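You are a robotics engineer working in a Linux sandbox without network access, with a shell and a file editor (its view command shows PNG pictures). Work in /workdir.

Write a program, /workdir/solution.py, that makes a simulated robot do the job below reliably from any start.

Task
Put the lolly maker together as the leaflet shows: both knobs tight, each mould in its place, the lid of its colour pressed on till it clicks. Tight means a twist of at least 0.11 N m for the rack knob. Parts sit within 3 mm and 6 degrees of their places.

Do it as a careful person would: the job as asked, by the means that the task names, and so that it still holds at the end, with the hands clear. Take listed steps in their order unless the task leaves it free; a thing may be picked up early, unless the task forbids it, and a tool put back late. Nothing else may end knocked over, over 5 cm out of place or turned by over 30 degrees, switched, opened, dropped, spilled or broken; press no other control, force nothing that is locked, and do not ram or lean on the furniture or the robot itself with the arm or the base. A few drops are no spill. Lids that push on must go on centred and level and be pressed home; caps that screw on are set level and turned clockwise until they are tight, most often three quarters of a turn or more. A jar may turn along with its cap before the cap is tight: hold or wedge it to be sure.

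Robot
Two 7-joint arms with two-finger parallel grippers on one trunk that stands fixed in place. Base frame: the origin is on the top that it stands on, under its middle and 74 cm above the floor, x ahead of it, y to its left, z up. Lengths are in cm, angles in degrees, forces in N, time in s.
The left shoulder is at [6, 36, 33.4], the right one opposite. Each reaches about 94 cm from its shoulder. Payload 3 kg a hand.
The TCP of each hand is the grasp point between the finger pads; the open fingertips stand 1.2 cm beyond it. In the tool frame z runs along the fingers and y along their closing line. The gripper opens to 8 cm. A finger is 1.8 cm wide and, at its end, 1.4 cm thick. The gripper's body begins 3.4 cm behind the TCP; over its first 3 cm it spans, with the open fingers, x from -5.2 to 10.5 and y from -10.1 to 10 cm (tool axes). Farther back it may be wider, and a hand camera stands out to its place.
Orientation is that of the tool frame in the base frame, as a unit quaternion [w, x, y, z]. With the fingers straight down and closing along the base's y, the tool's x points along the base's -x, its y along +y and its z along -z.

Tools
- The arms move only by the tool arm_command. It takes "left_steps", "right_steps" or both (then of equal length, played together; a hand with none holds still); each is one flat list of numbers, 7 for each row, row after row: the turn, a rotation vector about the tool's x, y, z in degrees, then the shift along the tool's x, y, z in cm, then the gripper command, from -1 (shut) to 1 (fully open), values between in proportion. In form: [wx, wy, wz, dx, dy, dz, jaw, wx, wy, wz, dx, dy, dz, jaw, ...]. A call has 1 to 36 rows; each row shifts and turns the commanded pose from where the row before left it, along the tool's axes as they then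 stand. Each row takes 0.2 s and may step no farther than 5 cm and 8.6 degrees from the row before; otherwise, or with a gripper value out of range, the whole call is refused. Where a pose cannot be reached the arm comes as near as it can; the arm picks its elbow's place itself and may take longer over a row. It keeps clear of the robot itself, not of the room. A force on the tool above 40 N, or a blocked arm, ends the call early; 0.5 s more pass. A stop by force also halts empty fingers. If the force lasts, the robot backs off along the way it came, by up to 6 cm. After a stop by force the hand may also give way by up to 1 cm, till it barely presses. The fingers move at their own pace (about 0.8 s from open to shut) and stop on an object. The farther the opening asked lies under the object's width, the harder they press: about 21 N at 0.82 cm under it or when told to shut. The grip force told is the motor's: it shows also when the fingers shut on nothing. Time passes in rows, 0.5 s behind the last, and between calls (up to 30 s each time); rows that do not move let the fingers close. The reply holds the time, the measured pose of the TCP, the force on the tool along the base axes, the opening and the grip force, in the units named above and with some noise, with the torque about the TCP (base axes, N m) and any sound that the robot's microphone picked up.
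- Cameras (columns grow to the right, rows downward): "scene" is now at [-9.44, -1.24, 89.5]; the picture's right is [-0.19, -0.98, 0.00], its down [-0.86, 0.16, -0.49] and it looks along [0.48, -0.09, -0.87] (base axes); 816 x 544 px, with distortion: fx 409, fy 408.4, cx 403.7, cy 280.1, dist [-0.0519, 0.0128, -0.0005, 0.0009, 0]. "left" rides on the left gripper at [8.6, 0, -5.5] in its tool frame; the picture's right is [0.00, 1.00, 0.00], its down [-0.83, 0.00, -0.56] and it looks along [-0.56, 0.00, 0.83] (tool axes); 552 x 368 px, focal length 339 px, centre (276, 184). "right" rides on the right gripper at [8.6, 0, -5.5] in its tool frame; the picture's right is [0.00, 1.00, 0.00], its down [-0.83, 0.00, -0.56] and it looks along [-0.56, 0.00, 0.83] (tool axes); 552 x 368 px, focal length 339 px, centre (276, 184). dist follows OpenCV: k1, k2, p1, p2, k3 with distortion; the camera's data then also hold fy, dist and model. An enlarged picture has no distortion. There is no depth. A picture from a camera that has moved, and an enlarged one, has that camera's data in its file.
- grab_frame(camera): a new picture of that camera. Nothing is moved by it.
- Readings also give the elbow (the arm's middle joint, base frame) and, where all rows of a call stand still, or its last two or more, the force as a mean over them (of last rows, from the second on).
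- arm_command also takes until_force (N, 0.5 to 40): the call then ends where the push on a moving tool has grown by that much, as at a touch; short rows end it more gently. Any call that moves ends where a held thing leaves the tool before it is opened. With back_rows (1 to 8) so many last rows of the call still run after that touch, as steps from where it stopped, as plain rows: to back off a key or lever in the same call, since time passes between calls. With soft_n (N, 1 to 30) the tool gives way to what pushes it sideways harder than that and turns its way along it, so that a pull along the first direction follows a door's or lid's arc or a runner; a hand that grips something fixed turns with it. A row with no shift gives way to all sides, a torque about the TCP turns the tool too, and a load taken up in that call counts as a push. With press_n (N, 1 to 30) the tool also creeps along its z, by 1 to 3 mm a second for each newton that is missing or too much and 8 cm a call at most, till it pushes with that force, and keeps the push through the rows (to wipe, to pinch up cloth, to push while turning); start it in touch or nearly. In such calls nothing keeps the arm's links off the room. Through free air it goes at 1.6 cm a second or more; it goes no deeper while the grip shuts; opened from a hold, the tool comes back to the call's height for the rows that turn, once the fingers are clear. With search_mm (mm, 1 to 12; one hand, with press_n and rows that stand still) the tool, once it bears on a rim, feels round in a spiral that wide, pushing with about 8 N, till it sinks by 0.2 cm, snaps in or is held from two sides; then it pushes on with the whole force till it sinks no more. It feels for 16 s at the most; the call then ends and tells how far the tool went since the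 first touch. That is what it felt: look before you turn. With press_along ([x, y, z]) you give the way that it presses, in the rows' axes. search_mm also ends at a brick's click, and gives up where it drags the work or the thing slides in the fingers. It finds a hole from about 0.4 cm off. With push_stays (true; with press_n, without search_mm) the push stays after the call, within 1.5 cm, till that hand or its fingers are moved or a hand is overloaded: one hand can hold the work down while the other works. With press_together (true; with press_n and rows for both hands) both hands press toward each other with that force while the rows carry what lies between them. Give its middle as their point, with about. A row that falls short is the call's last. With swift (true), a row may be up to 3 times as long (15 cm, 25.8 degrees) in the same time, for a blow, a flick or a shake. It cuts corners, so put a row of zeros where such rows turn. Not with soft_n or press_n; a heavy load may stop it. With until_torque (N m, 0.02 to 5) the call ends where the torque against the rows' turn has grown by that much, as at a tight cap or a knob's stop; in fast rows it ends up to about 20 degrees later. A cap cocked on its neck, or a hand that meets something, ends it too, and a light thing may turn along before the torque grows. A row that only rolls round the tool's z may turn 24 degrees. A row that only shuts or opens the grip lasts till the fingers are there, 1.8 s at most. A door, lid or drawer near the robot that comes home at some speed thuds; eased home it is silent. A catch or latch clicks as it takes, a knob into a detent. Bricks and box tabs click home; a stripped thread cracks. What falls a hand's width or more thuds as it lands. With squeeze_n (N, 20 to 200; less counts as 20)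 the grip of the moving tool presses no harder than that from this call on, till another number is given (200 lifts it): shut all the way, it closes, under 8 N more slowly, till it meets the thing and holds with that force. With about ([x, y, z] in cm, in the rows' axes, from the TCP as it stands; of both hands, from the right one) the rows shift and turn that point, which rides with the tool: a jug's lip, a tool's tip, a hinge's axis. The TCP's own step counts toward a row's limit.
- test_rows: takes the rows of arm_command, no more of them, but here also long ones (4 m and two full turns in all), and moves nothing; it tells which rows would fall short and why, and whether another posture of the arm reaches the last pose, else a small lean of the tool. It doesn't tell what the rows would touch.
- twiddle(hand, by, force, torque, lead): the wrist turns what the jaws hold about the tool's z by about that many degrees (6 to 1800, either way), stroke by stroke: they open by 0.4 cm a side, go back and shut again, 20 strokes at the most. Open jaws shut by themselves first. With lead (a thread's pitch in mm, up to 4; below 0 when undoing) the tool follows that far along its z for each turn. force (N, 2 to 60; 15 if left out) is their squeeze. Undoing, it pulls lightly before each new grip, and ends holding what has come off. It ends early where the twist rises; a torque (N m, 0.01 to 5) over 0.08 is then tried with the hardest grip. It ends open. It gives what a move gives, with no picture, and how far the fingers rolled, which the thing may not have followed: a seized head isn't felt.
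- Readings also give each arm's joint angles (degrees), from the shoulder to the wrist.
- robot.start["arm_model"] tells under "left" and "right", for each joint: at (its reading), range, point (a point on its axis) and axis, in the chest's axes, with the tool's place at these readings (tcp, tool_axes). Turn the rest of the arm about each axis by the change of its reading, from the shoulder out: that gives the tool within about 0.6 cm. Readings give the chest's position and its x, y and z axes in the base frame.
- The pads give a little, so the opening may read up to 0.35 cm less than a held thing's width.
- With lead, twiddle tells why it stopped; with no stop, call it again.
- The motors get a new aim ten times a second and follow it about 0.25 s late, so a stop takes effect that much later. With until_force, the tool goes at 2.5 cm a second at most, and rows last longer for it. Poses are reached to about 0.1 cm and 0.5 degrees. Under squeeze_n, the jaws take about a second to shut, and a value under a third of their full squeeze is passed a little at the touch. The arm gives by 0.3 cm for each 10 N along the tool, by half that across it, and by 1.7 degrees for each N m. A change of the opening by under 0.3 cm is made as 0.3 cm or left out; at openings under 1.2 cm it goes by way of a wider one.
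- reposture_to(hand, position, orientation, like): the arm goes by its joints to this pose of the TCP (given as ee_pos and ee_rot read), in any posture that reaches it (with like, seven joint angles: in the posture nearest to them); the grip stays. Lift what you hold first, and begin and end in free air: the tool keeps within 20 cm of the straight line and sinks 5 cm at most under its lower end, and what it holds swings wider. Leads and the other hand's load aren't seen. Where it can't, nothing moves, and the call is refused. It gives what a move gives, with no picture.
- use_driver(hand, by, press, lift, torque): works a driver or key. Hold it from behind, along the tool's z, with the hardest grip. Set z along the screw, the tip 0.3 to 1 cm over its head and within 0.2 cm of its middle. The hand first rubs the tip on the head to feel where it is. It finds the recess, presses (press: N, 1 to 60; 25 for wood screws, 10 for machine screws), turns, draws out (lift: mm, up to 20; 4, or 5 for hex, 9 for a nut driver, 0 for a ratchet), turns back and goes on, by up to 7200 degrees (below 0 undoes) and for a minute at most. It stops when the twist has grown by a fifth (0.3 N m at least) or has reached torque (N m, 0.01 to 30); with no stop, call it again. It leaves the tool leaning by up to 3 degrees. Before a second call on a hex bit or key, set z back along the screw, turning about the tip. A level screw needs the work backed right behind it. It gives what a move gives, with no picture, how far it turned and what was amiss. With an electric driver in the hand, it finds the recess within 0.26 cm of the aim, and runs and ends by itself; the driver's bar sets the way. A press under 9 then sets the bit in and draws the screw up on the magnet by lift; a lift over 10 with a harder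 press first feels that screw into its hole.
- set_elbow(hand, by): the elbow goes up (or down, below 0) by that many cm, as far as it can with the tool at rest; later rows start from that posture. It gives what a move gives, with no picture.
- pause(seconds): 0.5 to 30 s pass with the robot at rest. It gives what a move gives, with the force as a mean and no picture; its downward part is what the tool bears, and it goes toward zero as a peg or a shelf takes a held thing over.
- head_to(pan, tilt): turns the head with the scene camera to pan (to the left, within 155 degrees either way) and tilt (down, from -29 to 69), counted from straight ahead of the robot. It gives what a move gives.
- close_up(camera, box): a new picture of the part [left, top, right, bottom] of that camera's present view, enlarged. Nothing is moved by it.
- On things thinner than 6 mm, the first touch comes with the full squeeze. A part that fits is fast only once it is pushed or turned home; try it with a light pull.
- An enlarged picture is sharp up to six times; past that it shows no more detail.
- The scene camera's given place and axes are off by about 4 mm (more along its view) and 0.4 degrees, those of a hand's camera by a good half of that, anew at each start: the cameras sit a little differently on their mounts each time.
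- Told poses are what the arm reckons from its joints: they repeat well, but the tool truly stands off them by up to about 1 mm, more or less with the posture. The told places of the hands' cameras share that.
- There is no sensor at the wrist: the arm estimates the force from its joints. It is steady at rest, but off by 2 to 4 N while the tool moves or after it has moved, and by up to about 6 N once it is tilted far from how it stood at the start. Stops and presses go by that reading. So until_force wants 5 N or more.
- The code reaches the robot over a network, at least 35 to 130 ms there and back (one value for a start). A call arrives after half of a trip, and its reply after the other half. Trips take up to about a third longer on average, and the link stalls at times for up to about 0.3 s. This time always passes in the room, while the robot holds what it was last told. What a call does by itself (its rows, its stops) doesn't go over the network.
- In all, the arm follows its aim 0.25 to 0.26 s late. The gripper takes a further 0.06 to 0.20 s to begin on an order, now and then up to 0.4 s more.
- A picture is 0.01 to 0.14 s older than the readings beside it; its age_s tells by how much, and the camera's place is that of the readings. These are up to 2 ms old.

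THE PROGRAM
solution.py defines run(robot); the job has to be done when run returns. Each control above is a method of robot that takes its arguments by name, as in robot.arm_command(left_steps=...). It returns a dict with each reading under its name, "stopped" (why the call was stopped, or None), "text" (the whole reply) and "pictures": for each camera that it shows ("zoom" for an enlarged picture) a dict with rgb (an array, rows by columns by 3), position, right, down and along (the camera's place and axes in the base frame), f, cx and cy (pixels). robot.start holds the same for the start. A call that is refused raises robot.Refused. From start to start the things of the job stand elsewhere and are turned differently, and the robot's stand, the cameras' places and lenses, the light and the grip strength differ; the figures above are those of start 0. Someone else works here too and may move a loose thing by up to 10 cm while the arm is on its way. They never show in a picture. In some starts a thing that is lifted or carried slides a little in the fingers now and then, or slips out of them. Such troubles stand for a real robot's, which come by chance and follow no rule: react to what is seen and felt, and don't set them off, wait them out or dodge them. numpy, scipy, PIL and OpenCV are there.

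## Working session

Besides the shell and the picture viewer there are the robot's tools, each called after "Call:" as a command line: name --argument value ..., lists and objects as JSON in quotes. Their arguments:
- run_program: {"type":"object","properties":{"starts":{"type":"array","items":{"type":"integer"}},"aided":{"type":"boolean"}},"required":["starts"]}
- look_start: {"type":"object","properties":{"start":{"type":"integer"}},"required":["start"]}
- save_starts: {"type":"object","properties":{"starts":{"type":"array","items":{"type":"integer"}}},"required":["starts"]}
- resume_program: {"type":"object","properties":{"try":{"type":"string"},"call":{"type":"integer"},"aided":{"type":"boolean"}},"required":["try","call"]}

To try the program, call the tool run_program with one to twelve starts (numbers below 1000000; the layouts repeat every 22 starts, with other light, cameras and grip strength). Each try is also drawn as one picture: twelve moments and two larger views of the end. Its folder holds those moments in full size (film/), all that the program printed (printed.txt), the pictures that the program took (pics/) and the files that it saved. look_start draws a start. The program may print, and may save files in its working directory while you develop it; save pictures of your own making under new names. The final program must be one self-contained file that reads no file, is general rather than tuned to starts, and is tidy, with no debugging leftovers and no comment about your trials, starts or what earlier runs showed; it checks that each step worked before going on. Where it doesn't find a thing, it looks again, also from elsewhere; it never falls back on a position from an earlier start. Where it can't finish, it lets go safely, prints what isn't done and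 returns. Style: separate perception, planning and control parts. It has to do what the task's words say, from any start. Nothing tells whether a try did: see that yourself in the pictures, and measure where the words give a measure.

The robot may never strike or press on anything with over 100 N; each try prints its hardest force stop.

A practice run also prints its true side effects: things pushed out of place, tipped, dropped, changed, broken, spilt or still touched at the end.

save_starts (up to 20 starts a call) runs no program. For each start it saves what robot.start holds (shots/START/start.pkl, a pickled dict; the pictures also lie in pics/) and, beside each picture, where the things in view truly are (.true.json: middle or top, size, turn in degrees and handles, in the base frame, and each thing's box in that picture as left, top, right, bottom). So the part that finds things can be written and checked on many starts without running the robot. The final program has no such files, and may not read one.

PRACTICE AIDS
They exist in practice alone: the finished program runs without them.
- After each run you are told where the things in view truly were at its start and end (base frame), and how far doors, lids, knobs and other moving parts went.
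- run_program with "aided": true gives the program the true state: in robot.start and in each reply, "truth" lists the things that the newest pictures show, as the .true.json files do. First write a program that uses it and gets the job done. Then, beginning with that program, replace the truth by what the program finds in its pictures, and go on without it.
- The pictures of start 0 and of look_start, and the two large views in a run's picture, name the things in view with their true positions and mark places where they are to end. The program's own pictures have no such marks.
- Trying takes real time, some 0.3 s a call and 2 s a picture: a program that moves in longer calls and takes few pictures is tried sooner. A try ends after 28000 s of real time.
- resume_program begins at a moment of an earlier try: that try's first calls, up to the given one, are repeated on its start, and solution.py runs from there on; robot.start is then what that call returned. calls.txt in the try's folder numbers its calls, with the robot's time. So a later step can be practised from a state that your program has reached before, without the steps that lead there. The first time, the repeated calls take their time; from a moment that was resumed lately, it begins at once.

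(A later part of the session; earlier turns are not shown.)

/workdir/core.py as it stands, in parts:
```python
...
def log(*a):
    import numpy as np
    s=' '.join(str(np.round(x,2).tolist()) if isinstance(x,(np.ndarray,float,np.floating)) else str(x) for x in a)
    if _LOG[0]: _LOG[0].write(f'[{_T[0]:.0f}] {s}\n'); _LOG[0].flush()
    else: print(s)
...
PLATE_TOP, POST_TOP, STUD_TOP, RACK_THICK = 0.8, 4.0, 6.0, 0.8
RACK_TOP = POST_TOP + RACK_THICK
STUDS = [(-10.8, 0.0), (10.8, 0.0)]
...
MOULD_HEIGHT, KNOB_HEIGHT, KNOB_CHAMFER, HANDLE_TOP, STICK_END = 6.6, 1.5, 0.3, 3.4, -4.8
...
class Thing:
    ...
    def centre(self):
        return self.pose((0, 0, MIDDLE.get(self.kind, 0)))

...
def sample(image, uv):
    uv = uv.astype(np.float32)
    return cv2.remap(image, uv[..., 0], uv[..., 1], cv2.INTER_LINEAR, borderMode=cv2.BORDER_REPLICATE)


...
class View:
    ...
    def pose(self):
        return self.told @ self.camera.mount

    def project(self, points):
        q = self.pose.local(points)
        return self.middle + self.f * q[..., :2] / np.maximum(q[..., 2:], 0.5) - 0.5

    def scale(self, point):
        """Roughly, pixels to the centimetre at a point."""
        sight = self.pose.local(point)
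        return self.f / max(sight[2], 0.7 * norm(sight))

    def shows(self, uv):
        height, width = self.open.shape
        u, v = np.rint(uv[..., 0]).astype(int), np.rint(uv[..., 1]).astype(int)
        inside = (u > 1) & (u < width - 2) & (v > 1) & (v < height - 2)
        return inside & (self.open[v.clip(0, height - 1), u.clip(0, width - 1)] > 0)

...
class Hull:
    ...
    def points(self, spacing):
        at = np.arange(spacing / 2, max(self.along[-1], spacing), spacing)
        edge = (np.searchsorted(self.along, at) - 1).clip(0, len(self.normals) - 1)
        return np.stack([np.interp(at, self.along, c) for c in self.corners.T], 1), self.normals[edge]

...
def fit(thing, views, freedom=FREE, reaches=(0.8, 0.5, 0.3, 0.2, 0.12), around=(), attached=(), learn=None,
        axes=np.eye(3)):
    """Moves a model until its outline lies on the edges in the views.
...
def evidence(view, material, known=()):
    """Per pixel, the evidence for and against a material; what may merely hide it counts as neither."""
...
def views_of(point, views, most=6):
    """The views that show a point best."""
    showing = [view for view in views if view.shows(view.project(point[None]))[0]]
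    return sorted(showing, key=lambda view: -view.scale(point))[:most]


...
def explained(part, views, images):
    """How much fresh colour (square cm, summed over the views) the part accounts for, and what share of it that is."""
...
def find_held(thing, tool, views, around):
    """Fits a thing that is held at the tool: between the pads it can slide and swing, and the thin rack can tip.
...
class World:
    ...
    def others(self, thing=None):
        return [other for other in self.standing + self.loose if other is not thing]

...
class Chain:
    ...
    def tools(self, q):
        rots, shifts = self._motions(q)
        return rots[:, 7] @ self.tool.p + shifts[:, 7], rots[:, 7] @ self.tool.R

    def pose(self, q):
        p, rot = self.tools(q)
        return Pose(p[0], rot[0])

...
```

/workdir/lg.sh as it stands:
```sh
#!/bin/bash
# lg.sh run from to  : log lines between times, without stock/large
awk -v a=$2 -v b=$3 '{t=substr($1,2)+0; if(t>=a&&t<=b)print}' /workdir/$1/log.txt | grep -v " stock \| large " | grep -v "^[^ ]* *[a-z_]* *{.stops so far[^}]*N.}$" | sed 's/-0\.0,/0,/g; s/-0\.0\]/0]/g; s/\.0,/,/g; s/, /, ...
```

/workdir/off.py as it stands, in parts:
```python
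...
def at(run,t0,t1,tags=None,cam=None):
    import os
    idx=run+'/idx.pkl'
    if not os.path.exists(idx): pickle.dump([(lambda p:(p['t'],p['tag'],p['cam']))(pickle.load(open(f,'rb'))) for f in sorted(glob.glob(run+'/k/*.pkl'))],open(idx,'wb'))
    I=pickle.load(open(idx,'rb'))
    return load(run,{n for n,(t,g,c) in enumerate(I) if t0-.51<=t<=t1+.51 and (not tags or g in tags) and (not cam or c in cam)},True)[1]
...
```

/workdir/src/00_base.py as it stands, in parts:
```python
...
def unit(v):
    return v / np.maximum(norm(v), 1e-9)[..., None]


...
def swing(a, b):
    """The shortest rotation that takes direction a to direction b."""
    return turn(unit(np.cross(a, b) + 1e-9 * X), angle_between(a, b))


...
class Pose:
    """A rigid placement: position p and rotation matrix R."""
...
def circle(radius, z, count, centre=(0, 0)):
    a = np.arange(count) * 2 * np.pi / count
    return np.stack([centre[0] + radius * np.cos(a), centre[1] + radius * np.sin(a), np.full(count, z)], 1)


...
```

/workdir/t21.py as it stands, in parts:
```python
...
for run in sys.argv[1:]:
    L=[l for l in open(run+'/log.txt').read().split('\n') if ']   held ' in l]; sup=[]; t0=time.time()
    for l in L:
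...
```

```bash
cd /workdir; sed -n 1,94p src/10_views.py; cat src/25_grips.py
```

```text
# ======================================================================
# Perception: pictures and outlines
# ======================================================================

CAMERA_IN_TOOL = Pose(CAMERA_AT, turn(Y, -CAMERA_PITCH) @ turn(Z, 90))
TABLE_TINT = vec(0.885, 1.0, 0.865)


def ramp(value, start, end):
    return np.clip((value - start) / (end - start), 0, 1)


def to_hsv(rgb):
    hue, sat, val = cv2.split(cv2.cvtColor(rgb, cv2.COLOR_RGB2HSV))
    return np.where(hue > 300, hue - 360, hue), sat, val


def table_tint(rgb, tint):
    """The commonest colour near the given tint of the table's green, or None if little of it shows."""
    pixels = cv2.resize(rgb, None, fx=0.25, fy=0.25, interpolation=cv2.INTER_AREA).reshape(-1, 3) + 1.0
    tints = (pixels / pixels[:, 1:2])[(pixels[:, 1] > 45) & (pixels[:, 0] + pixels[:, 2] < 1.89 * pixels[:, 1])
                                      & (pixels[:, 0] < 1.04 * pixels[:, 1])]
    for radius in (0.25, 0.16, 0.12, 0.12):
        near = norm(tints - tint) < radius
        if near.sum() < 0.08 * len(pixels):
            return None
        tint = np.median(tints[near], 0)
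    return tint


def colour_maps(rgb):
    """How surely each pixel of a white-balanced picture belongs to each material."""
    smooth = cv2.GaussianBlur(rgb, (0, 0), 0.8)
    hue, sat, val = to_hsv(smooth)
    lit = ramp(val, 0.025, 0.06)

    def band(low, high, soft):
        return ramp(hue, low - soft, low + soft) * ramp(hue, high + soft, high - soft) * lit

    yellow = band(30, 62, 2) * ramp(hue + 14 * sat, 42.5, 46.5) * ramp(sat, 0.3, 0.45)
    table = band(62, 185, 12) * ramp(sat, 0.04, 0.08) * ramp(sat, 0.34, 0.24)
    level = np.median(val[table > 0.7]) if (table > 0.7).mean() > 0.03 else np.median(val)
    maps = {"red": band(-25, 14, 3) * ramp(sat, 0.3, 0.5),
            "yellow": yellow,
            "green": band(105, 175, 8) * ramp(sat, 0.24, 0.4),
            "blue": band(195, 245, 6) * ramp(sat, 0.24, 0.4),
            "wood": band(17, 42, 3) * ramp(sat, 0.2, 0.34) * (1 - yellow),
            "table": table,
            "bright": np.log(val + 0.03) / 0.45}
    grey = ramp(sat, 0.26, 0.18) * (1 - table)
    maps.update(grey=grey, white=grey * ramp(val / level, 1.0, 1.2), slate=grey * ramp(val / level, 1.3, 1.1),
                paper=1 - table)
    return {name: value.astype(np.float32) for name, value in maps.items()}


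def sample(image, uv):
    uv = uv.astype(np.float32)
    return cv2.remap(image, uv[..., 0], uv[..., 1], cv2.INTER_LINEAR, borderMode=cv2.BORDER_REPLICATE)


def told_pose(picture):
    axes = np.transpose([picture["right"], picture["down"], picture["along"]])
    return Pose(picture["position"], Rotation.from_matrix(axes).as_matrix())


@dataclass
class Camera:
    """What has been learnt about one camera in this run."""
    name: str
    slack: float
    mount: Pose = field(default_factory=Pose)
    tint: np.ndarray = field(default_factory=TABLE_TINT.copy)


class View:
    """One picture, with its camera's place and its colour maps."""

    def __init__(self, picture, camera):
        self.camera, self.told = camera, told_pose(picture)
        self.f, self.middle = picture["f"], vec(picture["cx"], picture["cy"])
        rgb = picture["rgb"]
        if picture.get("dist") is not None:
            lens = np.array([[self.f, 0, picture["cx"]], [0, picture["fy"], picture["cy"]], [0, 0, 1]])
            plain = np.array([[self.f, 0, picture["cx"]], [0, self.f, picture["cy"]], [0, 0, 1]])
            rgb = cv2.undistort(rgb, lens, np.array(picture["dist"]), None, plain)
        tint = table_tint(rgb, camera.tint) if self.f < 700 else None
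        if tint is not None:
            camera.tint = tint
        self.rgb = (rgb * (TABLE_TINT / camera.tint / 255)).astype(np.float32)
        self.maps = colour_maps(self.rgb)
        self.open = np.ones(rgb.shape[:2], np.uint8)



# ======================================================================
# Planning: grips and ways to them
# ======================================================================

# What a grip is good for: putting the thing in its place, passing it to the other hand, or only moving it.
PLACE, PASS, MOVE = "place", "pass", "move"
DETOUR = {PLACE: 2.0, PASS: 6.0, MOVE: 14.0}
AWKWARD = 26.0    # a pick that costs more than this is made only if nothing better can be had


@dataclass(eq=False)
class Grip:
    """A way to hold a thing."""
    use: str
    tool: Pose      # in the thing's frame
    width: float
    gap: float      # the opening on the way there
    cost: float
    lean: float = 0.0
    skew: Pose = HOME    # how far the hand comes askew; the pads square the thing up as they close

    @property
    def holds(self):
        """The thing's pose in the closed hand."""
        return self.skew @ self.tool.inverse()


def grips_across(use, site, width, leans, spares, backs=(0.0,), cost=0.0):
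    """Grips that close across a thing's axis, at the height site(lean), from all round."""
    return [Grip(use, Pose((0, 0, site(lean)), pointing_down(roll, lean)) @ Pose((0, 0, -back)), width, width + spare,
                 cost + abs(lean) / 14 * (use == PLACE) + (spares[0] - spare) + 2.5 * back, lean)
            for lean in sorted({*leans, *(-lean for lean in leans)})
            for roll in range(0, 360, 15) for spare in spares for back in backs]


def tips_at(height):
    """The site at which the lowest corner of a leaning finger comes down to the height."""
    return lambda lean: height + FINGERTIP * np.cos(np.radians(lean)) + 0.9 * abs(np.sin(np.radians(lean)))


def grips_along(radius, z, width, gaps, nods=(0,), twists=(0,), cost=1.0):
    """Grips that close along a thing's axis, for a thing that lies in a narrow place."""
    grips = []
    for roll, side, gap, nod, twist in itertools.product(range(0, 360, 15), (-90, 90), gaps, nods, twists):
        square = Pose(direction(roll) * radius + z * Z, turn(Z, roll) @ turn(Y, -90) @ turn(Z, side))
        skew = Pose(R=turn(X, nod) @ turn(Z, twist))
        grips.append(Grip(MOVE, square @ skew, width, gap, cost + (abs(nod) + abs(twist)) / 20 + gaps[0] - gap, skew=skew))
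    return grips


def grips_askew(grips, angles):
    """The same grips, turned round the upright of a thing that lies on its side, for where nothing else has room."""
    askew = []
    for grip, angle in itertools.product(grips, angles):
        skew = Pose(R=turn(unit(grip.tool.axis * (1, 1, 0)) @ grip.tool.R, angle))
        askew.append(replace(grip, tool=grip.tool @ skew, skew=skew, gap=grip.gap + abs(angle) / 15, cost=grip.cost + abs(angle) / 10))
    return askew


SIDEWAYS = (85, 100, 115, 130, 145, 160, 180)
GRIPS = {
    "rack": [Grip(PLACE, Pose((x, y, 0.9), pointing_down(yaw, lean)), 2.68, 4.2, abs(lean) / 7 + (yaw * y < 0), lean)
             for x in (-2.8, 2.8) for y in (-2.9, 2.9) for yaw in (-90, 90) for lean in (0, -10, 10, -20, 20)],
    "knob": [*grips_across(PLACE, tips_at(0.25), 2.62, (0, 8, 16, 26, 36, 48), (2.2, 1.2), (0.0, 0.3)),
             *grips_across(PASS, lambda lean: 0.9, 2.62, SIDEWAYS[:5], (2.2, 1.2), (0.3, 0.7, 1.0))],
    "mould": [*grips_across(PLACE, tips_at(4.5), 3.35, (0, 10, 20, 32), (2.0, 1.1)),
              *grips_across(PLACE, lambda lean: 5.6, 3.35, (45, 58), (2.0, 1.1), (0.0, 0.3), 4.0),
              *grips_across(PASS, lambda lean: 1.7, 2.8, SIDEWAYS, (2.2, 1.2), (0.1, 0.45)),
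              *grips_across(MOVE, lambda lean: 4.0, 3.1, (45, 58, 72, 85), (2.2, 1.2), (0.0, 0.4)),
              *grips_askew(grips_across(MOVE, lambda lean: 1.8, 3.1, (115, 130, 137), (1.2,), (0.6,)), (-32, -20, 20, 32)),
              *grips_askew(grips_across(MOVE, lambda lean: 4.4, 3.5, (45, 60), (1.2,), (0.6,)), (-32, -20, 20, 32)),
              *grips_along(1.45, MOULD_HEIGHT / 2, MOULD_HEIGHT, (8.0,))],
    "lid": [*grips_across(PLACE, tips_at(0.95), 1.45, (0, 10, 20, 32), (2.2, 1.2)),
            *grips_across(PASS, lambda lean: -3.2, 0.5, SIDEWAYS, (2.4, 1.4)),
            *grips_across(PASS, lambda lean: -4.2, 0.5, SIDEWAYS, (2.4, 1.4), (0.0, 0.5), 1.0),
            *grips_across(PASS, lambda lean: -2.3, 0.5, SIDEWAYS[:4], (2.4, 1.4), (0.0, 0.6), 1.0),
            *grips_across(PASS, lambda lean: -0.15, 4.2, SIDEWAYS[:3], (1.6, 1.0), cost=4.0),
            *grips_across(MOVE, lambda lean: 2.4, 1.45, (45, 60, 75, 90, 105), (2.0, 1.0), (0.0, 0.5)),
            *grips_along(2.2, -0.1, 1.0, (3.0, 2.4), (0, -12, 12, -24, 24), (0, -20, 20)),
            *grips_along(2.65, -0.05, 0.7, (2.8,), (0, -12, 12, -20, 20), (0, -20, 20), 3.0)],
}
FINGER_POINTS = np.vstack([box.surface(0.7) for box in finger_boxes(1e-3)])
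BODY_POINTS = np.vstack([box.surface(1.3) for box in HAND_BODY])
HAND_POINTS = np.vstack([FINGER_POINTS, BODY_POINTS[BODY_POINTS[:, 2] > -9]])
HAND_SIDES = np.outer(np.sign(HAND_POINTS[:, 1]) * (np.arange(len(HAND_POINTS)) < len(FINGER_POINTS)), Y)


def squeeze_cost(tools, gaps, way, solids, floors):
    """What it costs that the open hand passes near things on its way to each pose; infinite if it would touch."""
    points = np.array([tool(HAND_POINTS + gap / 2 * HAND_SIDES) for tool, gap in zip(tools, gaps)])
    room = np.where(points[..., 2].min(1) > 0.08, 1.0, 0.0)
    for back in (0, 0.7, 1.5, 2.5, 4, 6):
        alive = np.flatnonzero(room > 0.15)
        if len(alive):
            passing = points[alive] + back * way
            room[alive] = (np.minimum(room[alive], distance_to(solids, passing, 1.0).min(1))
                           * (distance_to(floors, passing, 0.5).min(1) > 0.08))
    return np.where(room > 0.15, 1.2 / np.maximum(room, 0.1) - 1.2, np.inf)


def tool_for(held, target):
    """The tool pose that puts a held thing at the target, or a little over it if the fingers would meet the rack."""
    tool = target @ held.pose.inverse()
    lack = RACK_TOP + 0.2 - tool(FINGER_POINTS)[:, 2].min()
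    return tool if held.kind == "rack" else tool.shifted(np.clip(lack, 0, 0.7) * Z)


@dataclass
class Reach:
    """How one hand gets to a pose: it travels to the posture q and goes straight on from there."""
    hand: str
    index: int
    tool: Pose
    gap: float
    way: np.ndarray
    q: np.ndarray
    cost: float
    grip: Grip = None


def cheapest(choices):
    return min((choice for choice in choices if choice), key=lambda choice: choice.cost, default=None)


class Planner:
    """Chooses grips, and poses for putting things down and for passing them from hand to hand."""

    def __init__(self, motion):
        self.motion, self.world, self.arms = motion, motion.world, motion.arms

    def reach(self, hand, tools, gaps, costs, things, way=Z, load=None, other_q=None, extra=None):
        """The cheapest way for a hand to any of the tool poses, or None.

        The hand comes against the direction way, with the load if there is one. The other arm is
        parked, or stands at other_q; extra(reach) gives any further cost of a way.
        """
        floors = [thing for thing in things if thing.kind == "tray" or (thing.kind == "rack" and thing.fast)]
        solids, floors = solids_of(thing for thing in things if thing not in floors), solids_of(floors)
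        solids += self.world.backdrop
        if other_q is not None:
            other = other_hand(hand)
            solids += hand_boxes(self.arms.chains[other].pose(other_q), self.arms.gap(other))
        space = self.motion.space(hand, Motion.PARKED if other_q is None else other_q, load)
        costs = np.array(costs, float)
        for batch in np.array_split(np.arange(len(tools)), len(tools) // 200 + 1) if len(tools) else ():
            costs[batch] += squeeze_cost([tools[k] for k in batch], np.take(gaps, batch), way, solids, floors)
        order, best = [k for k in np.argsort(costs, kind="stable") if np.isfinite(costs[k])], None
        while order and not (best and best.cost < costs[order[0]] + 2.5):
            batch, order = order[:40], order[40:]
            index, q, effort = space.postures([tools[k] for k in batch], self.arms.joints(hand), travelling=False)
            if not len(q):
                continue
            index, (hover, cramp) = np.take(batch, index), self._hover(space, q, way)
            for cost, k, q in sorted(zip(costs[index] + effort + cramp, index, hover), key=lambda entry: entry[0]):
                if cost >= (best.cost if best else np.inf):
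                    break
                reach = Reach(hand, k, tools[k], gaps[k], way, q, cost)
                reach.cost += extra(reach) if extra else 0.0
                best = cheapest([best, np.isfinite(reach.cost) and reach])
        return best

    @staticmethod
    def _hover(space, q, way):
        """Backs each posture away until the arm has room to travel, or as far as it can; and what that costs."""
        hover, cost = q.copy(), np.full(len(q), np.inf)
        lack, follows = np.full(len(q), 5.0), np.ones(len(q), bool)
        for _ in range(7):
            q, solved = space.chain.shifted(q, np.minimum(lack, 5)[:, None] * way)
            (room, height), margin = space.rooms(q), space.chain.margin(q)
            follows &= solved
            lack = np.maximum(2.5 - np.minimum(room, height), 0)
            now = np.where(follows & (room > 1.2) & (margin > 2.5), lack + 8 / (margin + 1), np.inf)
            hover[now < cost], cost = q[now < cost], np.minimum(now, cost)
            if (lack * follows).max() < 0.3:
                break
        return hover, cost

    def pick(self, thing, seat=None, shunned=()):
        """The way to the best grip on a loose thing that is to go to the seat, or just elsewhere; or None."""
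        frame = thing.pose if thing.kind == "rack" else axis_pose(thing.pose.p, thing.pose.axis)
        grips = [grip for grip in GRIPS[thing.kind] if (frame.R @ grip.tool.axis)[2] < -0.62]
        tools = [frame @ grip.tool for grip in grips]
        costs = [grip.cost + DETOUR[grip.use] + (grip.use != PLACE) * angle_between(tool.axis, -Z) / 15
                 + 4 * abs(tool.R[2, 1]) + 3 * sum(norm(tool.R - old.R).max() < 0.4 for old in shunned)
                 for grip, tool in zip(grips, tools)]
        things = self.world.others(thing) + [thing] * (thing.kind != "rack")
        placings = {}

        @cache
        def is_out_of_reach(hand, index):
            near_foot = norm((tools[index].p - self.arms.chains[hand].shoulder)[:2]) < 20
            return near_foot and self.arms.would_meet_itself(hand, tools[index])

        def further_cost(reach):
            return np.inf if is_out_of_reach(reach.hand, reach.index) else placing_cost(reach.hand, grips[reach.index])

        def placing_cost(hand, grip):
            if grip.use != PLACE or not grip.lean or seat is None:
                return 0.0
            key = hand, grip if thing.kind == "rack" else grip.lean
            if key not in placings:
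                placings[key] = self.place(hand, thing.at(grip.holds), seat, grip.width, without=thing)
            return min(placings[key].cost - DETOUR[PLACE] if placings[key] else np.inf, DETOUR[MOVE])

        def along(way):
            skin = thing.pose(SKIN[thing.kind])
            room = distance_to(solids_of(self.world.others(thing)), skin + np.arange(9)[:, None, None] * way, 0.3).min(1)
            cost = 8 * (room.min() < room[0] - 0.3) + 2 * (way[2] < 1) * max(9 - self.world.table.room(thing.centre + 12 * way), 3)
            return cheapest(self.reach(hand, tools, [grip.gap for grip in grips], np.add(costs, cost), things, way,
                                       extra=further_cost) for hand in HANDS)

        best = along(Z)
        if not best or best.cost > AWKWARD:
            best = cheapest([best, *(along(direction(heading, 35)) for heading in range(0, 360, 60))])
        return best and replace(best, grip=grips[best.index])

    def in_the_way(self, thing, limit):
        """The loose things that bar the grip which would serve if the thing lay alone, if it costs less than the limit."""
        alone = copy.copy(self.motion)
        alone.world = copy.copy(self.world)
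        alone.world.loose = [thing]
        reach = Planner(alone).pick(thing)
        if not reach or reach.cost > limit:
            return []
        swept = [box for back in (0, 3, 6) for box in hand_boxes(reach.tool.shifted(back * reach.way), reach.gap)]
        rooms = {other: distance_to(swept, other.pose(SKIN[other.kind])).min() for other in self.world.loose if other is not thing}
        return [other for other, room in rooms.items() if room < np.clip(min(rooms.values()) + 0.1, 0.2, 5)]

    def place(self, hand, held, seat, width, without=None):
        """The way to bring a held thing to its seat on the stand, turned as suits the hand; or None."""
        rolls = (0, 180) if held.kind == "rack" else range(0, 360, 10)
        spares = (1.5,) if held.kind == "rack" else (1.4, 0.8)
        choices = [(tool_for(held, self.world.stand.pose @ seat @ flat_pose(0, 0, 0, roll)), width + spare,
                    spares[0] - spare) for roll in rolls for spare in spares]
        return self.reach(hand, *zip(*choices), self.world.others(without), load=held)

    def free_spots(self, radius, solids):
        """The spots on the table, or else on a tray, that leave room for this radius; the handiest first, with costs."""
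        world = self.world
        spots = world.table.grid(3, 8)
        inside = np.max([np.full(len(spots), -99.0)] + [(TRAY_HALF - np.abs(tray.pose.local(spots)[:, :2])).min(1)
                                                        for tray in world.fixtures if tray.kind == "tray"], 0)
        spots[:, 2] = TRAY_TOP * (inside > 0)
        low, high = (distance_to(solids, spots + z * Z, 20) for z in (0.5, 7))
        costs = ((np.maximum(radius + 6 - low, 0) + np.maximum(13 - high, 0)) / 2 + 5 * (inside > 0)
                 + norm(spots - world.stand.pose.p) / 12 + np.maximum(30 - norm(spots), 0) / 3)
        free = [k for k in np.argsort(costs) if low[k] > radius + 1.5 and abs(inside[k]) > radius + 1 and spots[k, 0] > 12]
        return spots[free], costs[free]

    def set_down(self, hand, held, width):
        """The way to put a held thing on a free spot, upright or else level if the grip allows it; or None."""
        things, skin = self.world.others(), held.pose(SKIN[held.kind])
        solids = solids_of(thing for thing in things if thing.kind != "tray") + MAST + self.world.backdrop
        axis = held.pose.axis
        rightings = [(swing(axis, -Z), 7 * (held.kind == "lid")), (np.eye(3), 4),
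                     (swing(axis, axis * (1, 1, 0)), 1 if held.kind == "mould" else 9)]
        rots = [(pointing_down(yaw) @ righting, cost) for yaw in range(0, 360, 45) for righting, cost in rightings]
        poses = [(Pose(-(rot @ held.centre) * (1, 1, 0) - min((skin @ rot[2]).min(), (FINGER_POINTS @ rot[2]).min() - 0.2) * Z,
                       rot), cost) for rot, cost in rots if rot[2, 2] < -0.5]
        spots, costs = self.free_spots(min(norm(skin - held.centre).max(), 6.0), solids)
        for first in range(0, len(spots), 24):
            choices = [(pose.shifted(spots[k]), width + 1.5, costs[k] + cost)
                       for k in range(len(spots))[first:first + 24:2] for pose, cost in poses
                       if distance_to(solids, pose(skin[::5]) + spots[k], 2).min() > 1]
            reach = choices and self.reach(hand, *zip(*choices), things, load=held)
            if reach:
                return reach
        return None

    def take_over(self, giver, giver_q):
        """The way for the other hand to take what the giver holds, or None."""
        held = self.world.held[giver]
        thing = held.at(self.arms.chains[giver].pose(giver_q) @ held.pose)
        grips = [grip for grip in GRIPS[thing.kind] if grip.use == PLACE and not grip.lean]
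        best = self.reach(other_hand(giver), [thing.pose @ grip.tool for grip in grips], [grip.gap for grip in grips],
                          [grip.cost for grip in grips], self.world.others() + [thing], thing.pose.axis, other_q=giver_q)
        return best and replace(best, grip=grips[best.index])

    def meeting(self, giver):
        """The posture in which the giver offers its thing to the other hand, or None."""
        world, chains, held = self.world, self.arms.chains, self.world.held[giver]
        across = unit(chains[other_hand(giver)].shoulder - chains[giver].shoulder)
        middle = (chains["left"].shoulder + chains["right"].shoulder) / 2 * (1, 1, 0)
        tools, costs = [], []
        for ahead, aside, height, yaw, pitch in itertools.product((38, 46), (-5, 5), (7, 11, 16), range(0, 360, 30),
                                                                  (0, -20, 20, -40, 40, -60, 60, -80, 80)):
            rot = pointing_down(yaw, pitch)
            axis, place = rot @ held.pose.axis, middle + vec(ahead, aside, world.ceiling + height)
            if axis[2] > -0.1 and axis @ across > 0.6 * norm(axis[:2]):
                tools.append(Pose(place - rot @ held.centre, rot))
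                costs.append(height / 5 + (abs(pitch) / 60) ** 2 + (angle_between(axis, Z) / 60) ** 2 - axis @ across
                             + max(12 - world.table.room(place), 0) / 4)
        if not tools:
            return None
        order, offers = np.argsort(costs)[:160], []
        for cost, q in self.motion.choices(giver, [tools[k] for k in order], np.take(costs, order))[:30]:
            found = len(offers) < 5 and self.take_over(giver, q)
            if found:
                offers.append((cost + found.cost, q))
        return min(offers, key=lambda offer: offer[0])[1] if offers else None

    def at_stand(self, hand, at, yaws, gap, **options):
        """The way for an empty hand, fingers down, to a point of the stand."""
        tools = [self.world.stand.pose @ Pose(at, pointing_down(yaw)) for yaw in yaws]
        return self.reach(hand, tools, [gap] * len(tools), [0.0] * len(tools), self.world.others(), **options)

    def to_knob(self, hand, at, holder_q):
        """The way for a hand to a knob, with room for its wrist to roll, while the other arm holds the stand."""
        chain = self.arms.chains[hand]
        middle = (chain.low[6] + chain.high[6]) / 2
        return self.at_stand(hand, at, range(0, 360, 60), 4.4, other_q=holder_q,
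                             extra=lambda reach: (abs(reach.q[6] - middle) / 60) ** 2)

    def to_hold(self, lug, at):
        """The way for one hand to hold the stand by a lug, such that the other can get to the knob; or None."""
        def knob_cost(hold):
            chain = self.arms.chains[hold.hand]
            reach = self.to_knob(other_hand(hold.hand), at, chain.shifted(hold.q, hold.tool.p - chain.pose(hold.q).p)[0][0])
            return reach.cost if reach else np.inf

        leans = (0, 12, 24)
        tools = [self.world.stand.pose @ Pose(lug, pointing_down(180 * (lug[0] > 0), -lean)) for lean in leans]
        return cheapest(self.reach(hand, tools, [4.2] * len(tools), np.divide(leans, 8), self.world.others(), extra=knob_cost)
                        for hand in HANDS)
```

```bash
cd /workdir; sed -n 1,110p src/00_base.py | grep -n "def \|^[A-Z_, ]* = " ; cat ed.py; cat > t24.py <<'E'
"""hole marks for knobs in logged views"""
from off import *
import sys
def hole_marks(view, points):
    uv = view.project(points)
    ring = uv[:, None] + circle(0.6 * view.scale(points.mean(0)), 0, 8)[:, :2]
    contrast = sample(view.maps["bright"], ring).min(1) - sample(view.maps["bright"], uv[None])[0]
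    return np.clip(contrast, 0, 1) * sample(view.maps["blue"], ring).min(1) * view.shows(uv)
def shows_hole(knob, view):
    facing = unit(view.pose.p - knob.centre) @ knob.pose.axis
    face = KNOB_HEIGHT * (facing > 0)
    return hole_marks(view, knob.pose(np.vstack([circle(r, face, 6) for r in (0.05, 0.2)]))).max(), facing
def mirror(k,v):
    s=unit(v.pose.p-k.centre); a=k.pose.axis; b=2*(a@s)*s-a; R=swing(a,b)@k.pose.R
    return k.at(Pose(k.centre-R[:,2]*.75,R))
for run in sys.argv[1:]:
    L=[l for l in open(run+'/log.txt').read().split('\n')]
    tm=[float(l[1:l.index(']')]) for l in L if 'STEP the red mould at the back left' in l]
    out=[]
    for v in at(run,100,tm[0] if tm else 700,['confirm','held','aim','pass']):
        w=v.world
        if v.camera.name=='scene': continue
        K=[t for t in w.inhand if t.kind=='knob'] if v.tag!='confirm' else [t for t in w.loose if t.kind=='knob' and v.shows(v.project(t.centre[None]))[0] and v.scale(t.centre)>20]
        for k in K:
            if v.tag!='confirm':
                h=next(iter(w.held)); f=find_held(k,w.tools[h],[v],w.others())
            else: f=fit(k,[v],(0.5,0.5,0.5,5,5,5),around=w.others())
            s,fc=shows_hole(f.thing,v); out.append(f"{v.tag[0]}{v.t:.0f}:{s:.2f}/{shows_hole(mirror(f.thing,v),v)[0]:.2f}(f{fc:.1f},s{f.support:.1f})")
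    print(run[5:],*out,flush=True)
E
python t24.py runs/034_start1* runs/029_start10[1-4]
```

```text
21:X, Y, Z = np.eye(3)
22:HANDS = ("left", "right")
29:MISHAPS = (Trouble, ValueError, IndexError, cv2.error)    # the latter come of pictures that show too little
32:def vec(*values):
36:def norm(v):
40:def unit(v):
44:def turn(axis, degrees):
48:def rotvec(rot):
52:def angle_between(a, b):
56:def swing(a, b):
61:def direction(heading, tilt=90.0):
66:def heading_of(v):
73:    def __init__(self, p=(0, 0, 0), R=np.eye(3)):
76:    def __matmul__(self, other):
79:    def __call__(self, points):
82:    def local(self, points):
85:    def inverse(self):
88:    def shifted(self, by):
92:    def axis(self):
96:    def yaw(self):
100:    def tilt(self):
104:def flat_pose(x, y, z, yaw):
108:def axis_pose(p, axis):
import glob
def sub(old,new,count=1):
    hits=[(f,open(f).read()) for f in sorted(glob.glob('/workdir/src/*.py'))]; hits=[(f,s) for f,s in hits if old in s]
    n=sum(s.count(old) for f,s in hits); assert n==count or (count==0 and n),(n,old[:80])
    for f,s in hits: open(f,'w').write(s.replace(old,new))
def span(start,end,new):
    hits=[(f,open(f).read()) for f in sorted(glob.glob('/workdir/src/*.py'))]; hits=[(f,s) for f,s in hits if start in s]
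    assert len(hits)==1 and hits[0][1].count(start)==1,(len(hits),start); f,s=hits[0]; a=s.index(start); b=s.index(end,a+1) if end else len(s)
    open(f,'w').write(s[:a]+new+s[b:])
034_start107 c234:1.00/1.00(f1.0,s1.0) c238:1.00/0.00(f0.9,s1.0) h246:0.22/0.00(f0.4,s0.7) a251:1.00/0.00(f0.4,s0.7) a256:1.00/0.00(f0.6,s1.0) c413:0.00/0.00(f0.8,s0.8) c469:0.00/1.00(f0.9,s1.0) h478:0.00/0.00(f1.0,s0.6) a483:0.00/0.00(f1.0,s0.2) a487:0.00/0.01(f1.0,s0.0)
034_start108 c286:1.00/0.00(f0.9,s1.0) h295:0.70/0.00(f0.5,s1.0) a304:0.06/0.00(f0.5,s1.0) a308:1.00/0.00(f0.5,s1.0) c525:1.00/0.00(f0.8,s1.0) h536:0.00/0.00(f-0.1,s0.9) a547:0.00/0.00(f-0.1,s0.6) a555:0.31/0.00(f-0.2,s0.6)
034_start114 c287:1.00/0.00(f0.9,s1.0) h296:1.00/0.00(f0.7,s1.0) a308:1.00/0.01(f0.7,s1.0) a312:1.00/0.00(f0.7,s0.0) c474:1.00/0.00(f0.5,s1.0) h484:0.00/0.00(f0.1,s0.9) a493:0.00/0.00(f0.1,s1.0) a498:0.00/0.00(f0.1,s0.0)
034_start117 c290:1.00/0.00(f0.9,s1.0) h298:1.00/0.00(f0.6,s1.0) a307:1.00/0.00(f0.6,s1.0) a314:1.00/0.00(f0.6,s1.0) c478:1.00/0.00(f0.6,s1.0) h491:0.00/0.00(f0.1,s0.9) a499:0.00/0.00(f0.1,s0.8) a503:0.00/0.00(f0.0,s1.0)
034_start123 c325:1.00/0.00(f0.9,s1.0) h334:1.00/0.00(f0.6,s1.0) a338:0.00/0.00(f0.6,s0.0) a342:0.00/0.00(f0.6,s0.0) c521:0.00/0.00(f-0.1,s0.2)
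034_start124 c271:0.87/0.00(f0.9,s0.8) h280:1.00/0.00(f0.8,s1.0) a284:0.84/0.00(f0.8,s1.0) a288:0.26/0.00(f0.6,s0.9) c580:1.00/0.00(f0.9,s1.0) h592:0.46/0.00(f0.6,s0.9) a596:1.00/0.00(f0.6,s1.0) a602:1.00/0.00(f0.6,s1.0)
034_start143 c268:1.00/0.00(f0.9,s1.0) h277:1.00/0.00(f0.6,s1.0) a284:1.00/0.00(f0.6,s1.0) a290:1.00/0.00(f0.6,s1.0) c479:0.00/0.00(f0.8,s0.8) c479:0.00/0.00(f0.7,s0.0) c479:0.00/0.00(f0.5,s0.0) c517:0.00/0.00(f0.8,s0.0) c517:0.00/0.00(f0.6,s0.0) c517:0.00/0.00(f0.8,s0.0) c517:0.00/0.00(f-0.5,s0.0) c554:0.00/0.00(f0.8,s0.0) c554:0.00/0.00(f0.8,s0.0) c554:0.00/0.00(f0.6,s0.0) c554:0.00/0.00(f0.4,s0.0) c593:0.04/0.00(f0.8,s0.8) c593:0.00/0.00(f0.2,s0.0) c593:0.00/0.00(f0.3,s0.0) h601:0.00/0.00(f0.6,s0.5) a605:0.00/0.00(f0.6,s0.6)
029_start101 c252:1.00/0.00(f0.9,s1.0) h260:1.00/0.00(f0.6,s1.0) a264:0.22/0.00(f0.6,s0.3) a268:0.40/0.00(f0.6,s0.0) c504:1.00/0.00(f0.9,s1.0) h513:1.00/0.00(f0.6,s1.0) a519:1.00/0.00(f0.6,s1.0) a523:1.00/0.00(f0.6,s1.0) a527:1.00/0.00(f0.6,s1.0)
029_start102 c266:0.76/0.62(f0.9,s0.7) h275:1.00/0.00(f0.8,s1.0) a280:0.85/0.00(f0.8,s1.0) a284:0.76/0.00(f0.8,s1.0) c534:1.00/0.00(f0.9,s1.0) h543:0.74/0.00(f0.7,s0.8) a548:1.00/0.00(f0.7,s1.0) a552:1.00/0.00(f0.7,s1.0)
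029_start103 c266:1.00/0.00(f0.9,s1.0) h276:1.00/0.00(f0.6,s1.0) a281:1.00/0.00(f0.6,s1.0) a285:1.00/0.01(f0.6,s1.0) c529:0.72/0.00(f0.9,s1.0) h537:1.00/0.00(f0.6,s1.0) a542:0.79/0.00(f0.6,s1.0) a545:1.00/0.00(f0.6,s1.0) a549:1.00/0.00(f0.6,s0.0)
029_start104 c286:0.83/0.00(f0.9,s1.0) h299:1.00/0.00(f0.6,s1.0) a307:0.88/0.00(f0.6,s1.0) a312:0.88/0.00(f0.6,s1.0) c550:1.00/0.00(f0.8,s1.0) h560:0.00/0.00(f0.2,s1.0) a565:0.00/0.00(f0.2,s0.5) a571:0.00/0.00(f0.2,s1.0)
```

```bash
cd /workdir; cat > t25.py <<'E'
"""is a knob on the stud / on the rack?"""
from off import *
import sys
def hole_marks(view, points):
    uv = view.project(points)
    ring = uv[:, None] + circle(0.6 * view.scale(points.mean(0)), 0, 8)[:, :2]
    contrast = sample(view.maps["bright"], ring).min(1) - sample(view.maps["bright"], uv[None])[0]
    return np.clip(contrast, 0, 1) * sample(view.maps["blue"], ring).min(1) * view.shows(uv)
def test(run,t0,t1,tnext):
    V=at(run,t0,t1,['survey']); w=at(run,tnext,tnext+200)[0].world; st=w.stand
    N=[v for v in views_of(st.centre,V) if v.scale(st.centre)>8 and v.camera.name!='scene']
    out=[]
    for stud in STUDS:
        k=Thing('knob','blue',st.pose@Pose((*stud,RACK_TOP+.3))); vs=[v for v in views_of(k.centre,V) if v.scale(k.centre)>8 and v.camera.name!='scene']
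        rack=Thing('rack','blue',st.pose@Pose((0,0,POST_TOP)))
        f=fit(k,vs,(0.06,0.06,1,1,1,1),around=[st,rack])
        g,s=explained(k,vs,[evidence(v,'blue',[rack]) for v in vs])
        b=[float(sample(v.maps['blue'],v.project(st.pose(np.array([(*stud,z) for z in (5.2,5.4,5.6)])))[None]).mean().round(2)) for v in vs]
        out.append(f"[h{f.thing.centre[2]-5.55:+.2f} s{f.support:.2f} seen{f.seen:.2f} g{g:.1f} sh{s:.2f} b{b}]")
    P=st.pose(np.stack(np.meshgrid(np.arange(-8.4,8.4,.12),np.arange(-5.4,5.4,.12),[RACK_TOP+KNOB_HEIGHT]),-1).reshape(-1,3))
    m=sum(hole_marks(v,P) for v in N) if N else np.zeros(1)
    print(run[5:],t0,len(N),*out,'rack',m.max().round(2),P[m.argmax()],flush=True)
test('runs/034_start108',462,508,520)
test('runs/034_start108',495,508,520)
test('runs/034_start107',568,583,584)
test('runs/034_start107',432,456,460)
test('runs/034_start124',467,515,520)
test('runs/034_start124',750,800,820)
test('runs/034_start124',994,1050,1055)
E
python t25.py; ./lg.sh runs/034_start124 460 530 140 | head; ./lg.sh runs/034_start124 748 975 140 | head -40
```

```text
034_start108 462 5 [h+0.02 s0.99 seen0.45 g1.8 sh0.13 b[0.4000000059604645, 0.6899999976158142, 1.0, 1.0, 1.0]] [h+0.30 s0.00 seen0.33 g-8.5 sh-0.98 b[0.0, 0.0, 0.0]] rack 0.26 [37.44  7.09  6.3 ]
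034_start108 495 2 [h+0.03 s0.98 seen0.45 g-0.0 sh-0.01 b[0.6899999976158142, 1.0]] [h+0.30 s0.00 seen0.00 g0.0 sh0.00 b[]] rack 0.02 [39.97 11.41  6.3 ]
034_start107 568 2 [h+0.30 s0.00 seen0.00 g0.0 sh0.00 b[]] [h-1.28 s0.77 seen0.34 g-3.7 sh-0.83 b[0.0, 0.0]] rack 2.0 [54.13  6.93  6.3 ]
034_start107 432 0 [h+0.30 s0.00 seen0.00 g0.0 sh0.00 b[]] [h+0.30 s0.00 seen0.08 g0.0 sh0.00 b[0.0]] rack 0.0 [46.65 -6.72  6.3 ]
034_start124 467 5 [h-0.02 s1.00 seen0.47 g0.7 sh0.04 b[0.6700000166893005, 1.0, 0.28999999165534973, 0.9800000190734863, 0.949999988079071, 1.0]] [h+0.30 s0.00 seen0.51 g-8.1 sh-1.10 b[0.0, 0.0]] rack 0.42 [38.09  6.33  6.3 ]
034_start124 750 6 [h+0.02 s1.00 seen0.60 g1.5 sh0.30 b[1.0]] [h+0.01 s1.00 seen0.45 g0.7 sh0.04 b[0.0, 1.0, 1.0, 1.0, 0.9700000286102295, 1.0]] rack 0.26 [40.47  6.77  6.3 ]
034_start124 994 5 [h-0.04 s1.00 seen0.38 g1.9 sh0.20 b[1.0, 1.0, 1.0]] [h-0.00 s0.98 seen0.38 g2.2 sh0.17 b[0.17000000178813934, 1.0, 1.0, 1.0, 1.0, 1.0]] rack 0.84 [40.41  2.56  6.3 ]
[460] STOP row 3 (right hand): the held thing left the tool 
[460] rolled 0.0 [-0.69,-0.45,-0.15] [-2.8,-0.8,2.4] [3.4,-0.6,-0.6] -0.03 [19,21,26,141,-23,22,37.0]
[466] closed right gap 0.0 for 2.62 force [0,-0.9,0.3]
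[469] TROUBLE the right hand has missed the knob 
[502] stand [0.39,0.37,0.0] 1.91 sup 0.05 0.74
[502] mounted 1 loose 13
[502] missing 1 sweep False [[34.8,1.2,0.0]]
[515] stand [-0.03,0.04,-0.02] -0.04 sup 0.91 0.72
[515] mounted 1 loose 14
[515] STEP the left knob
[748] closed left gap 0.0 for 2.62 force [1.5,-0.1,0.1]
[752] TROUBLE the left hand has missed the knob 
[780] stand [0.64,0.15,0] 0.57 sup 0.05 0.67
[780] mounted 2 loose 12
[780] missing 1 sweep False [[63,9,0.0]]
[796] stand [0.03,0,-0.02] 0.06 sup 0.93 0.59
[796] mounted 2 loose 12
[796] STEP the right knob
[796] TROUBLE no knob for it is to be found 
[805] stand [0.12,0,0.0] -0.25 sup 0.93 0.93
[805] mounted 2 loose 12
[805] missing 1 sweep False []
[805] stand [0.02,0,0.0] -0.0 sup 0.94 0.93
[805] mounted 2 loose 12
[805] missing 1 sweep True [[18.87,-35.09,0.0],[33.87,-15.09,0.0],[53.87,-0.09,0.0],[53.87,34.91,0.0],[33.87,49.91,0.0],[58.87,59.91,0.0],[1
[937] stand [-0.07,-0.01,0] 0.15 sup 0.93 0.61
[937] mounted 2 loose 13
[937] STEP the right knob
[965] stand [0.06,-0.02,0.0] -0.12 sup 0.95 0.61
[969] advance right short [0,-0.05,0.03] force [0.8,1,0.6]
[970] closed right gap 2.54 for 2.62 force [-0.2,1.5,0.8]
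[970] screw left [-11.51,31.84,40.43,114.45,-29.41,44.18,-64.18] [54.41,12.18,-2.74,138.6,-20.65,21.57,60.97]
[974] stand [-0.17,-0.1,-0.01] -0.23 sup 0.76 0.56
```

```bash
cd /workdir; grep -n "knob" mock.py | cut -c1-260; cat m1.py; cat build.py; cat d0.py; grep -n "KNOB_WIDTH\|KNOB_FLUTE\|EMPTY" src/*.py | cut -c1-140; sed -n 1,32p src/00_base.py
```

```text
32:        s.P={t.kind:points_of(t) for t in things if t.kind in('mould','lid','knob','rack')}; s.stand=[t for t in things if t.kind=='stand'][0]; s.tool={h:s.ch[h].pose(s.q[h]) for h in HANDS}
95:                if t.kind=='stand' and own.kind=='knob': d=max(d,0) if s.stud(own) is None else own.pose.p[2]-5.35
101:    def is_fixed(s,t): return t in s.spin or t in s.clicked or (t.kind=='rack' and any(k.kind=='knob' for k in s.spin))
118:        if t.kind=='knob' and s.stud(t) and L.p[2]<7: s.spin[t]=0; t.pose=s.stand.pose@Pose((*s.stud(t),5.35)); return
import sys,os,core,mock,time,traceback
from core import *
exec(open(sys.argv[1]).read(),core.__dict__)
for n in map(int,sys.argv[2:]):
    S=mock.Sim(n%22,mock.layout(n%22),n,float(os.environ.get('SLIP',0))); d=f'/workdir/mk/{n}'; os.system(f'rm -rf {d}; mkdir -p {d}'); os.chdir(d); core._N[0]=0; t0=time.time()
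    S.moves=int(os.environ.get('MOVES',0))
    try: core.run(S)
    except Exception: print(traceback.format_exc()[-900:])
    print(n,'sim',round(S.t),'real',round(time.time()-t0),'clicked',len(S.clicked),'knobs',list(S.spin.values()),flush=True); os.system('grep "SIM " log.txt | cut -c1-150 | head'); os.chdir('/workdir')
#!/usr/bin/env python3
# build.py [dev-suffix-file | final]
import sys,glob,re
src=''.join(open(f).read() for f in sorted(glob.glob('/workdir/src/*.py')))
if len(sys.argv)>1 and sys.argv[1]=='final':
    src=''.join(l for l in src.splitlines(True) if '#DEV' not in l)
    open('/workdir/solution.py','w').write(src)
else:
    src=open('/workdir/devhead.py').read()+src
    src+=open('/workdir/devtail.py').read(); open('/workdir/core.py','w').write(src)
    if len(sys.argv)>1: open('/workdir/solution.py','w').write(src+open(sys.argv[1]).read())

src/00_base.py:200:EMPTY = 0.12    # an opening under this holds nothing
src/32_motion.py:24:        if hand in self.world.held and self.arms.gap(hand) < EMPTY:
src/45_handler.py:12:KNOB_WIDTH, KNOB_FLUTE = 2.62, 0.18    # across its corners, and how much less across its flats
src/45_handler.py:85:        if not max(width - 0.55, EMPTY) < gap < width + 0.7:
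src/45_handler.py:300:        self.grasp_stand(hold, far, KNOB_WIDTH, world.stand)
src/45_handler.py:306:        self.grasp_stand(reach, at, KNOB_WIDTH, knob)
src/45_handler.py:322:            arms.set_gap(hand, KNOB_WIDTH + 1.3)
src/45_handler.py:326:            self.close_on(hand, KNOB_WIDTH, knob)
src/45_handler.py:331:                if arms.gap(hand) > least + KNOB_FLUTE / 2:
"""Puts the lolly maker together: rack, two knobs, six moulds, six lids.

Lengths are in cm, angles in degrees and forces in N, in the robot's base frame.
The file has five parts: geometry, perception, planning, control and the job.
"""
import copy
import itertools
from dataclasses import dataclass, field, replace
from functools import cache, cached_property

import cv2
import numpy as np
from scipy import ndimage
from scipy.linalg import block_diag
from scipy.spatial.transform import Rotation

# ======================================================================
# Geometry
# ======================================================================

X, Y, Z = np.eye(3)
HANDS = ("left", "right")


class Trouble(Exception):
    """A step did not work; the caller may look again and retry."""


MISHAPS = (Trouble, ValueError, IndexError, cv2.error)    # the latter come of pictures that show too little


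def vec(*values):
```

```bash
cd /workdir; sed -n 98,175p mock.py | cut -c1-330
```

```text
        return min(out,key=lambda e:e[0])
    def stud(s,t):
        L=s.stand.pose.local(t.centre); return next((k for k in STUDS if norm(L[:2]-k)<.25),None)
    def is_fixed(s,t): return t in s.spin or t in s.clicked or (t.kind=='rack' and any(k.kind=='knob' for k in s.spin))
    def place(s,h,q,pose=None):
        before=s.tool[h]; s.q[h]=q; s.tool[h]=pose or s.ch[h].pose(q)
        if h in s.held:
            t,rel=s.held[h]
            if t in s.spin: s.screw(t,rotvec(before.R.T@s.tool[h].R)[2])
            elif not s.is_fixed(t):
                t.pose=s.tool[h]@rel
                if t.centre[2]>9 and s.rng.random()<s.slips: log('SIM slip',t); del s.held[h]; s.gap[h]=0.; s.fall(t); return 'the held thing left the tool'
    def screw(s,t,by):
        over=s.spin[t]+by-2000; s.spin[t]=min(s.spin[t]+by,2000); t.pose.p[2]=5.35-.55*s.spin[t]/2000
        if over>0:
            s.over=getattr(s,'over',0)+over
            for h in s.held:
                if s.held[h][0] is t: s.gap[h]=2.64*np.cos(np.radians(22.5-abs((s.over+22.5)%45-22.5)))
    def fall(s,t):
        L=s.stand.pose.inverse()@t.pose
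        if t.kind=='knob' and s.stud(t) and L.p[2]<7: s.spin[t]=0; t.pose=s.stand.pose@Pose((*s.stud(t),5.35)); return
        for k,z,at in [('mould',PLATE_TOP,h) for h in SEATS]+[('lid',7.4,h) for h in SEATS]+[('rack',POST_TOP,(0,0))]:
            if t.kind==k and norm(L.p[:2]-at)<.35 and L.p[2]<z+2.5 and L.tilt<8: t.pose=s.stand.pose@flat_pose(*at,z,np.round(L.yaw/180)*180 if k=='rack' else L.yaw); return
        P=t.pose(s.P[t.kind]); others=[o for o in s.things if o is not t]
        if min(P[:,2].min(),*(s.inside(o,P) for o in others))<.5 and (t.pose.tilt<10 or t.kind=='lid'): return
        log('SIM falls',t,t.centre)
        for k in range(300):
            ax=direction(s.rng.uniform(0,360),{'mould':86,'lid':115}.get(t.kind,0)); t.pose=axis_pose(t.centre+s.rng.normal(0,.5,3),ax); t.pose.p[2]-=t.pose(s.P[t.kind])[:,2].min()
            for z in (0,.8):
                t.pose.p[2]+=z
                if min(s.inside(o,t.pose(s.P[t.kind])) for o in others)>-.02 and norm(s.stand.pose.local(t.centre)/(1.6,1,9))>11: return
    def jaw(s,h,j):
        g=(j+1)*4; tool=s.tool[h]
        if h in s.held:
            if g>s.gap[h]+.2:
                t=s.held.pop(h)[0]; s.gap[h]=g
                if not s.is_fixed(t) and not any(t is e[0] for e in s.held.values()): s.fall(t)
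            return
        for t in s.things:
            if t.kind in s.P and g<s.gap[h]:
                L=tool.local(t.pose(s.P[t.kind])); L=L[(abs(L[:,0])<.9)&(L[:,2]>-.6)&(L[:,2]<1.2)&(abs(L[:,1])<s.gap[h]/2)]
                if len(L) and np.ptp(L[:,1])>g:
                    off=(L[:,1].max()+L[:,1].min())/2
                    if abs(off)>.3: s.warn('off-centre grip',t,s.calls,off)
                    if not s.is_fixed(t): t.pose=t.pose.shifted(-off*tool.R[:,1])
                    s.gap[h]=np.ptp(L[:,1]); s.held[h]=(t,tool.inverse()@t.pose); return
        s.gap[h]=g
    def rows(s,h,steps,swift=False):
        R=np.reshape(steps,(-1,7))
        if len(R)>36 or (norm(R[:,3:6])>5).any() or ((norm(R[:,:3])>8.6)&((norm(R[:,:2])>1e-6)|(abs(R[:,2])>24)|(norm(R[:,3:6])>0.3))).any() or (abs(R[:,6])>1).any(): raise Refused('bad rows')
        return R
    def arm_command(s,left_steps=None,right_steps=None,until_force=None,until_torque=None,press_n=None,**o):
        for h,steps in (('left',left_steps),('right',right_steps)):
            if steps is None: continue
            own=s.held.get(h,(None,))[0]
            if press_n and press_n>15 and own and own.kind=='lid' and own.pose.p[2]<7.7 and own not in s.clicked: s.clicked.add(own); s.heard='snap'
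            for r in s.rows(h,steps):
                s.t+=.2; n=int(norm(r[3:6])/(.1 if until_force else 1.))+1; p0=s.tool[h]; d0=s.touch(h)[0] if np.any(r[:6]) else 0
                for k in range(1,n+1) if np.any(r[:6]) else ():
                    g=p0@Pose(r[3:6]*k/n,turn(r[:3],k/n)); q,ok=s.ch[h].solve(g.p[None],g.R[None],s.q[h][None],14,.03)
                    if not ok[0]: s.warn('falls short',h,s.calls); return s.reply('the arm fell short')
                    why=s.place(h,q[0],g)
                    if why: return s.reply(why)
                    d,a,b=s.touch(h); own=s.held.get(h,(None,))[0]
                    if until_torque and s.spin.get(own,0)>=2000: return s.reply('the twist at the wrist rose to the torque asked for')
                    if until_force and d<-.02 and d<d0-.01:
                        if own and own.kind=='lid' and getattr(b,'kind',0)=='mould' and norm(b.pose.local(own.pose.p)[:2])<.3: s.clicked.add(own); s.heard='snap'
                        log('   SIMTOUCH',d,a,b); return s.reply('the force on the tool rose')
                    if d<-.15: s.warn('collision',a,b,d,s.tool[h].p)
                s.jaw(h,r[6])
        s.t+=.5
        return s.reply()
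    def test_rows(s,**k): return {'text':''}
    def pause(s,seconds): s.t+=seconds; return s.reply()
    def reposture_to(s,hand,position,orientation,like):
        q0=s.q[hand]; n=int(np.abs(like-q0).max()/4)+1; s.t+=1+n*.12
        for q in np.linspace(q0,like,n+1)[1:]:
            why=s.place(hand,q)
```

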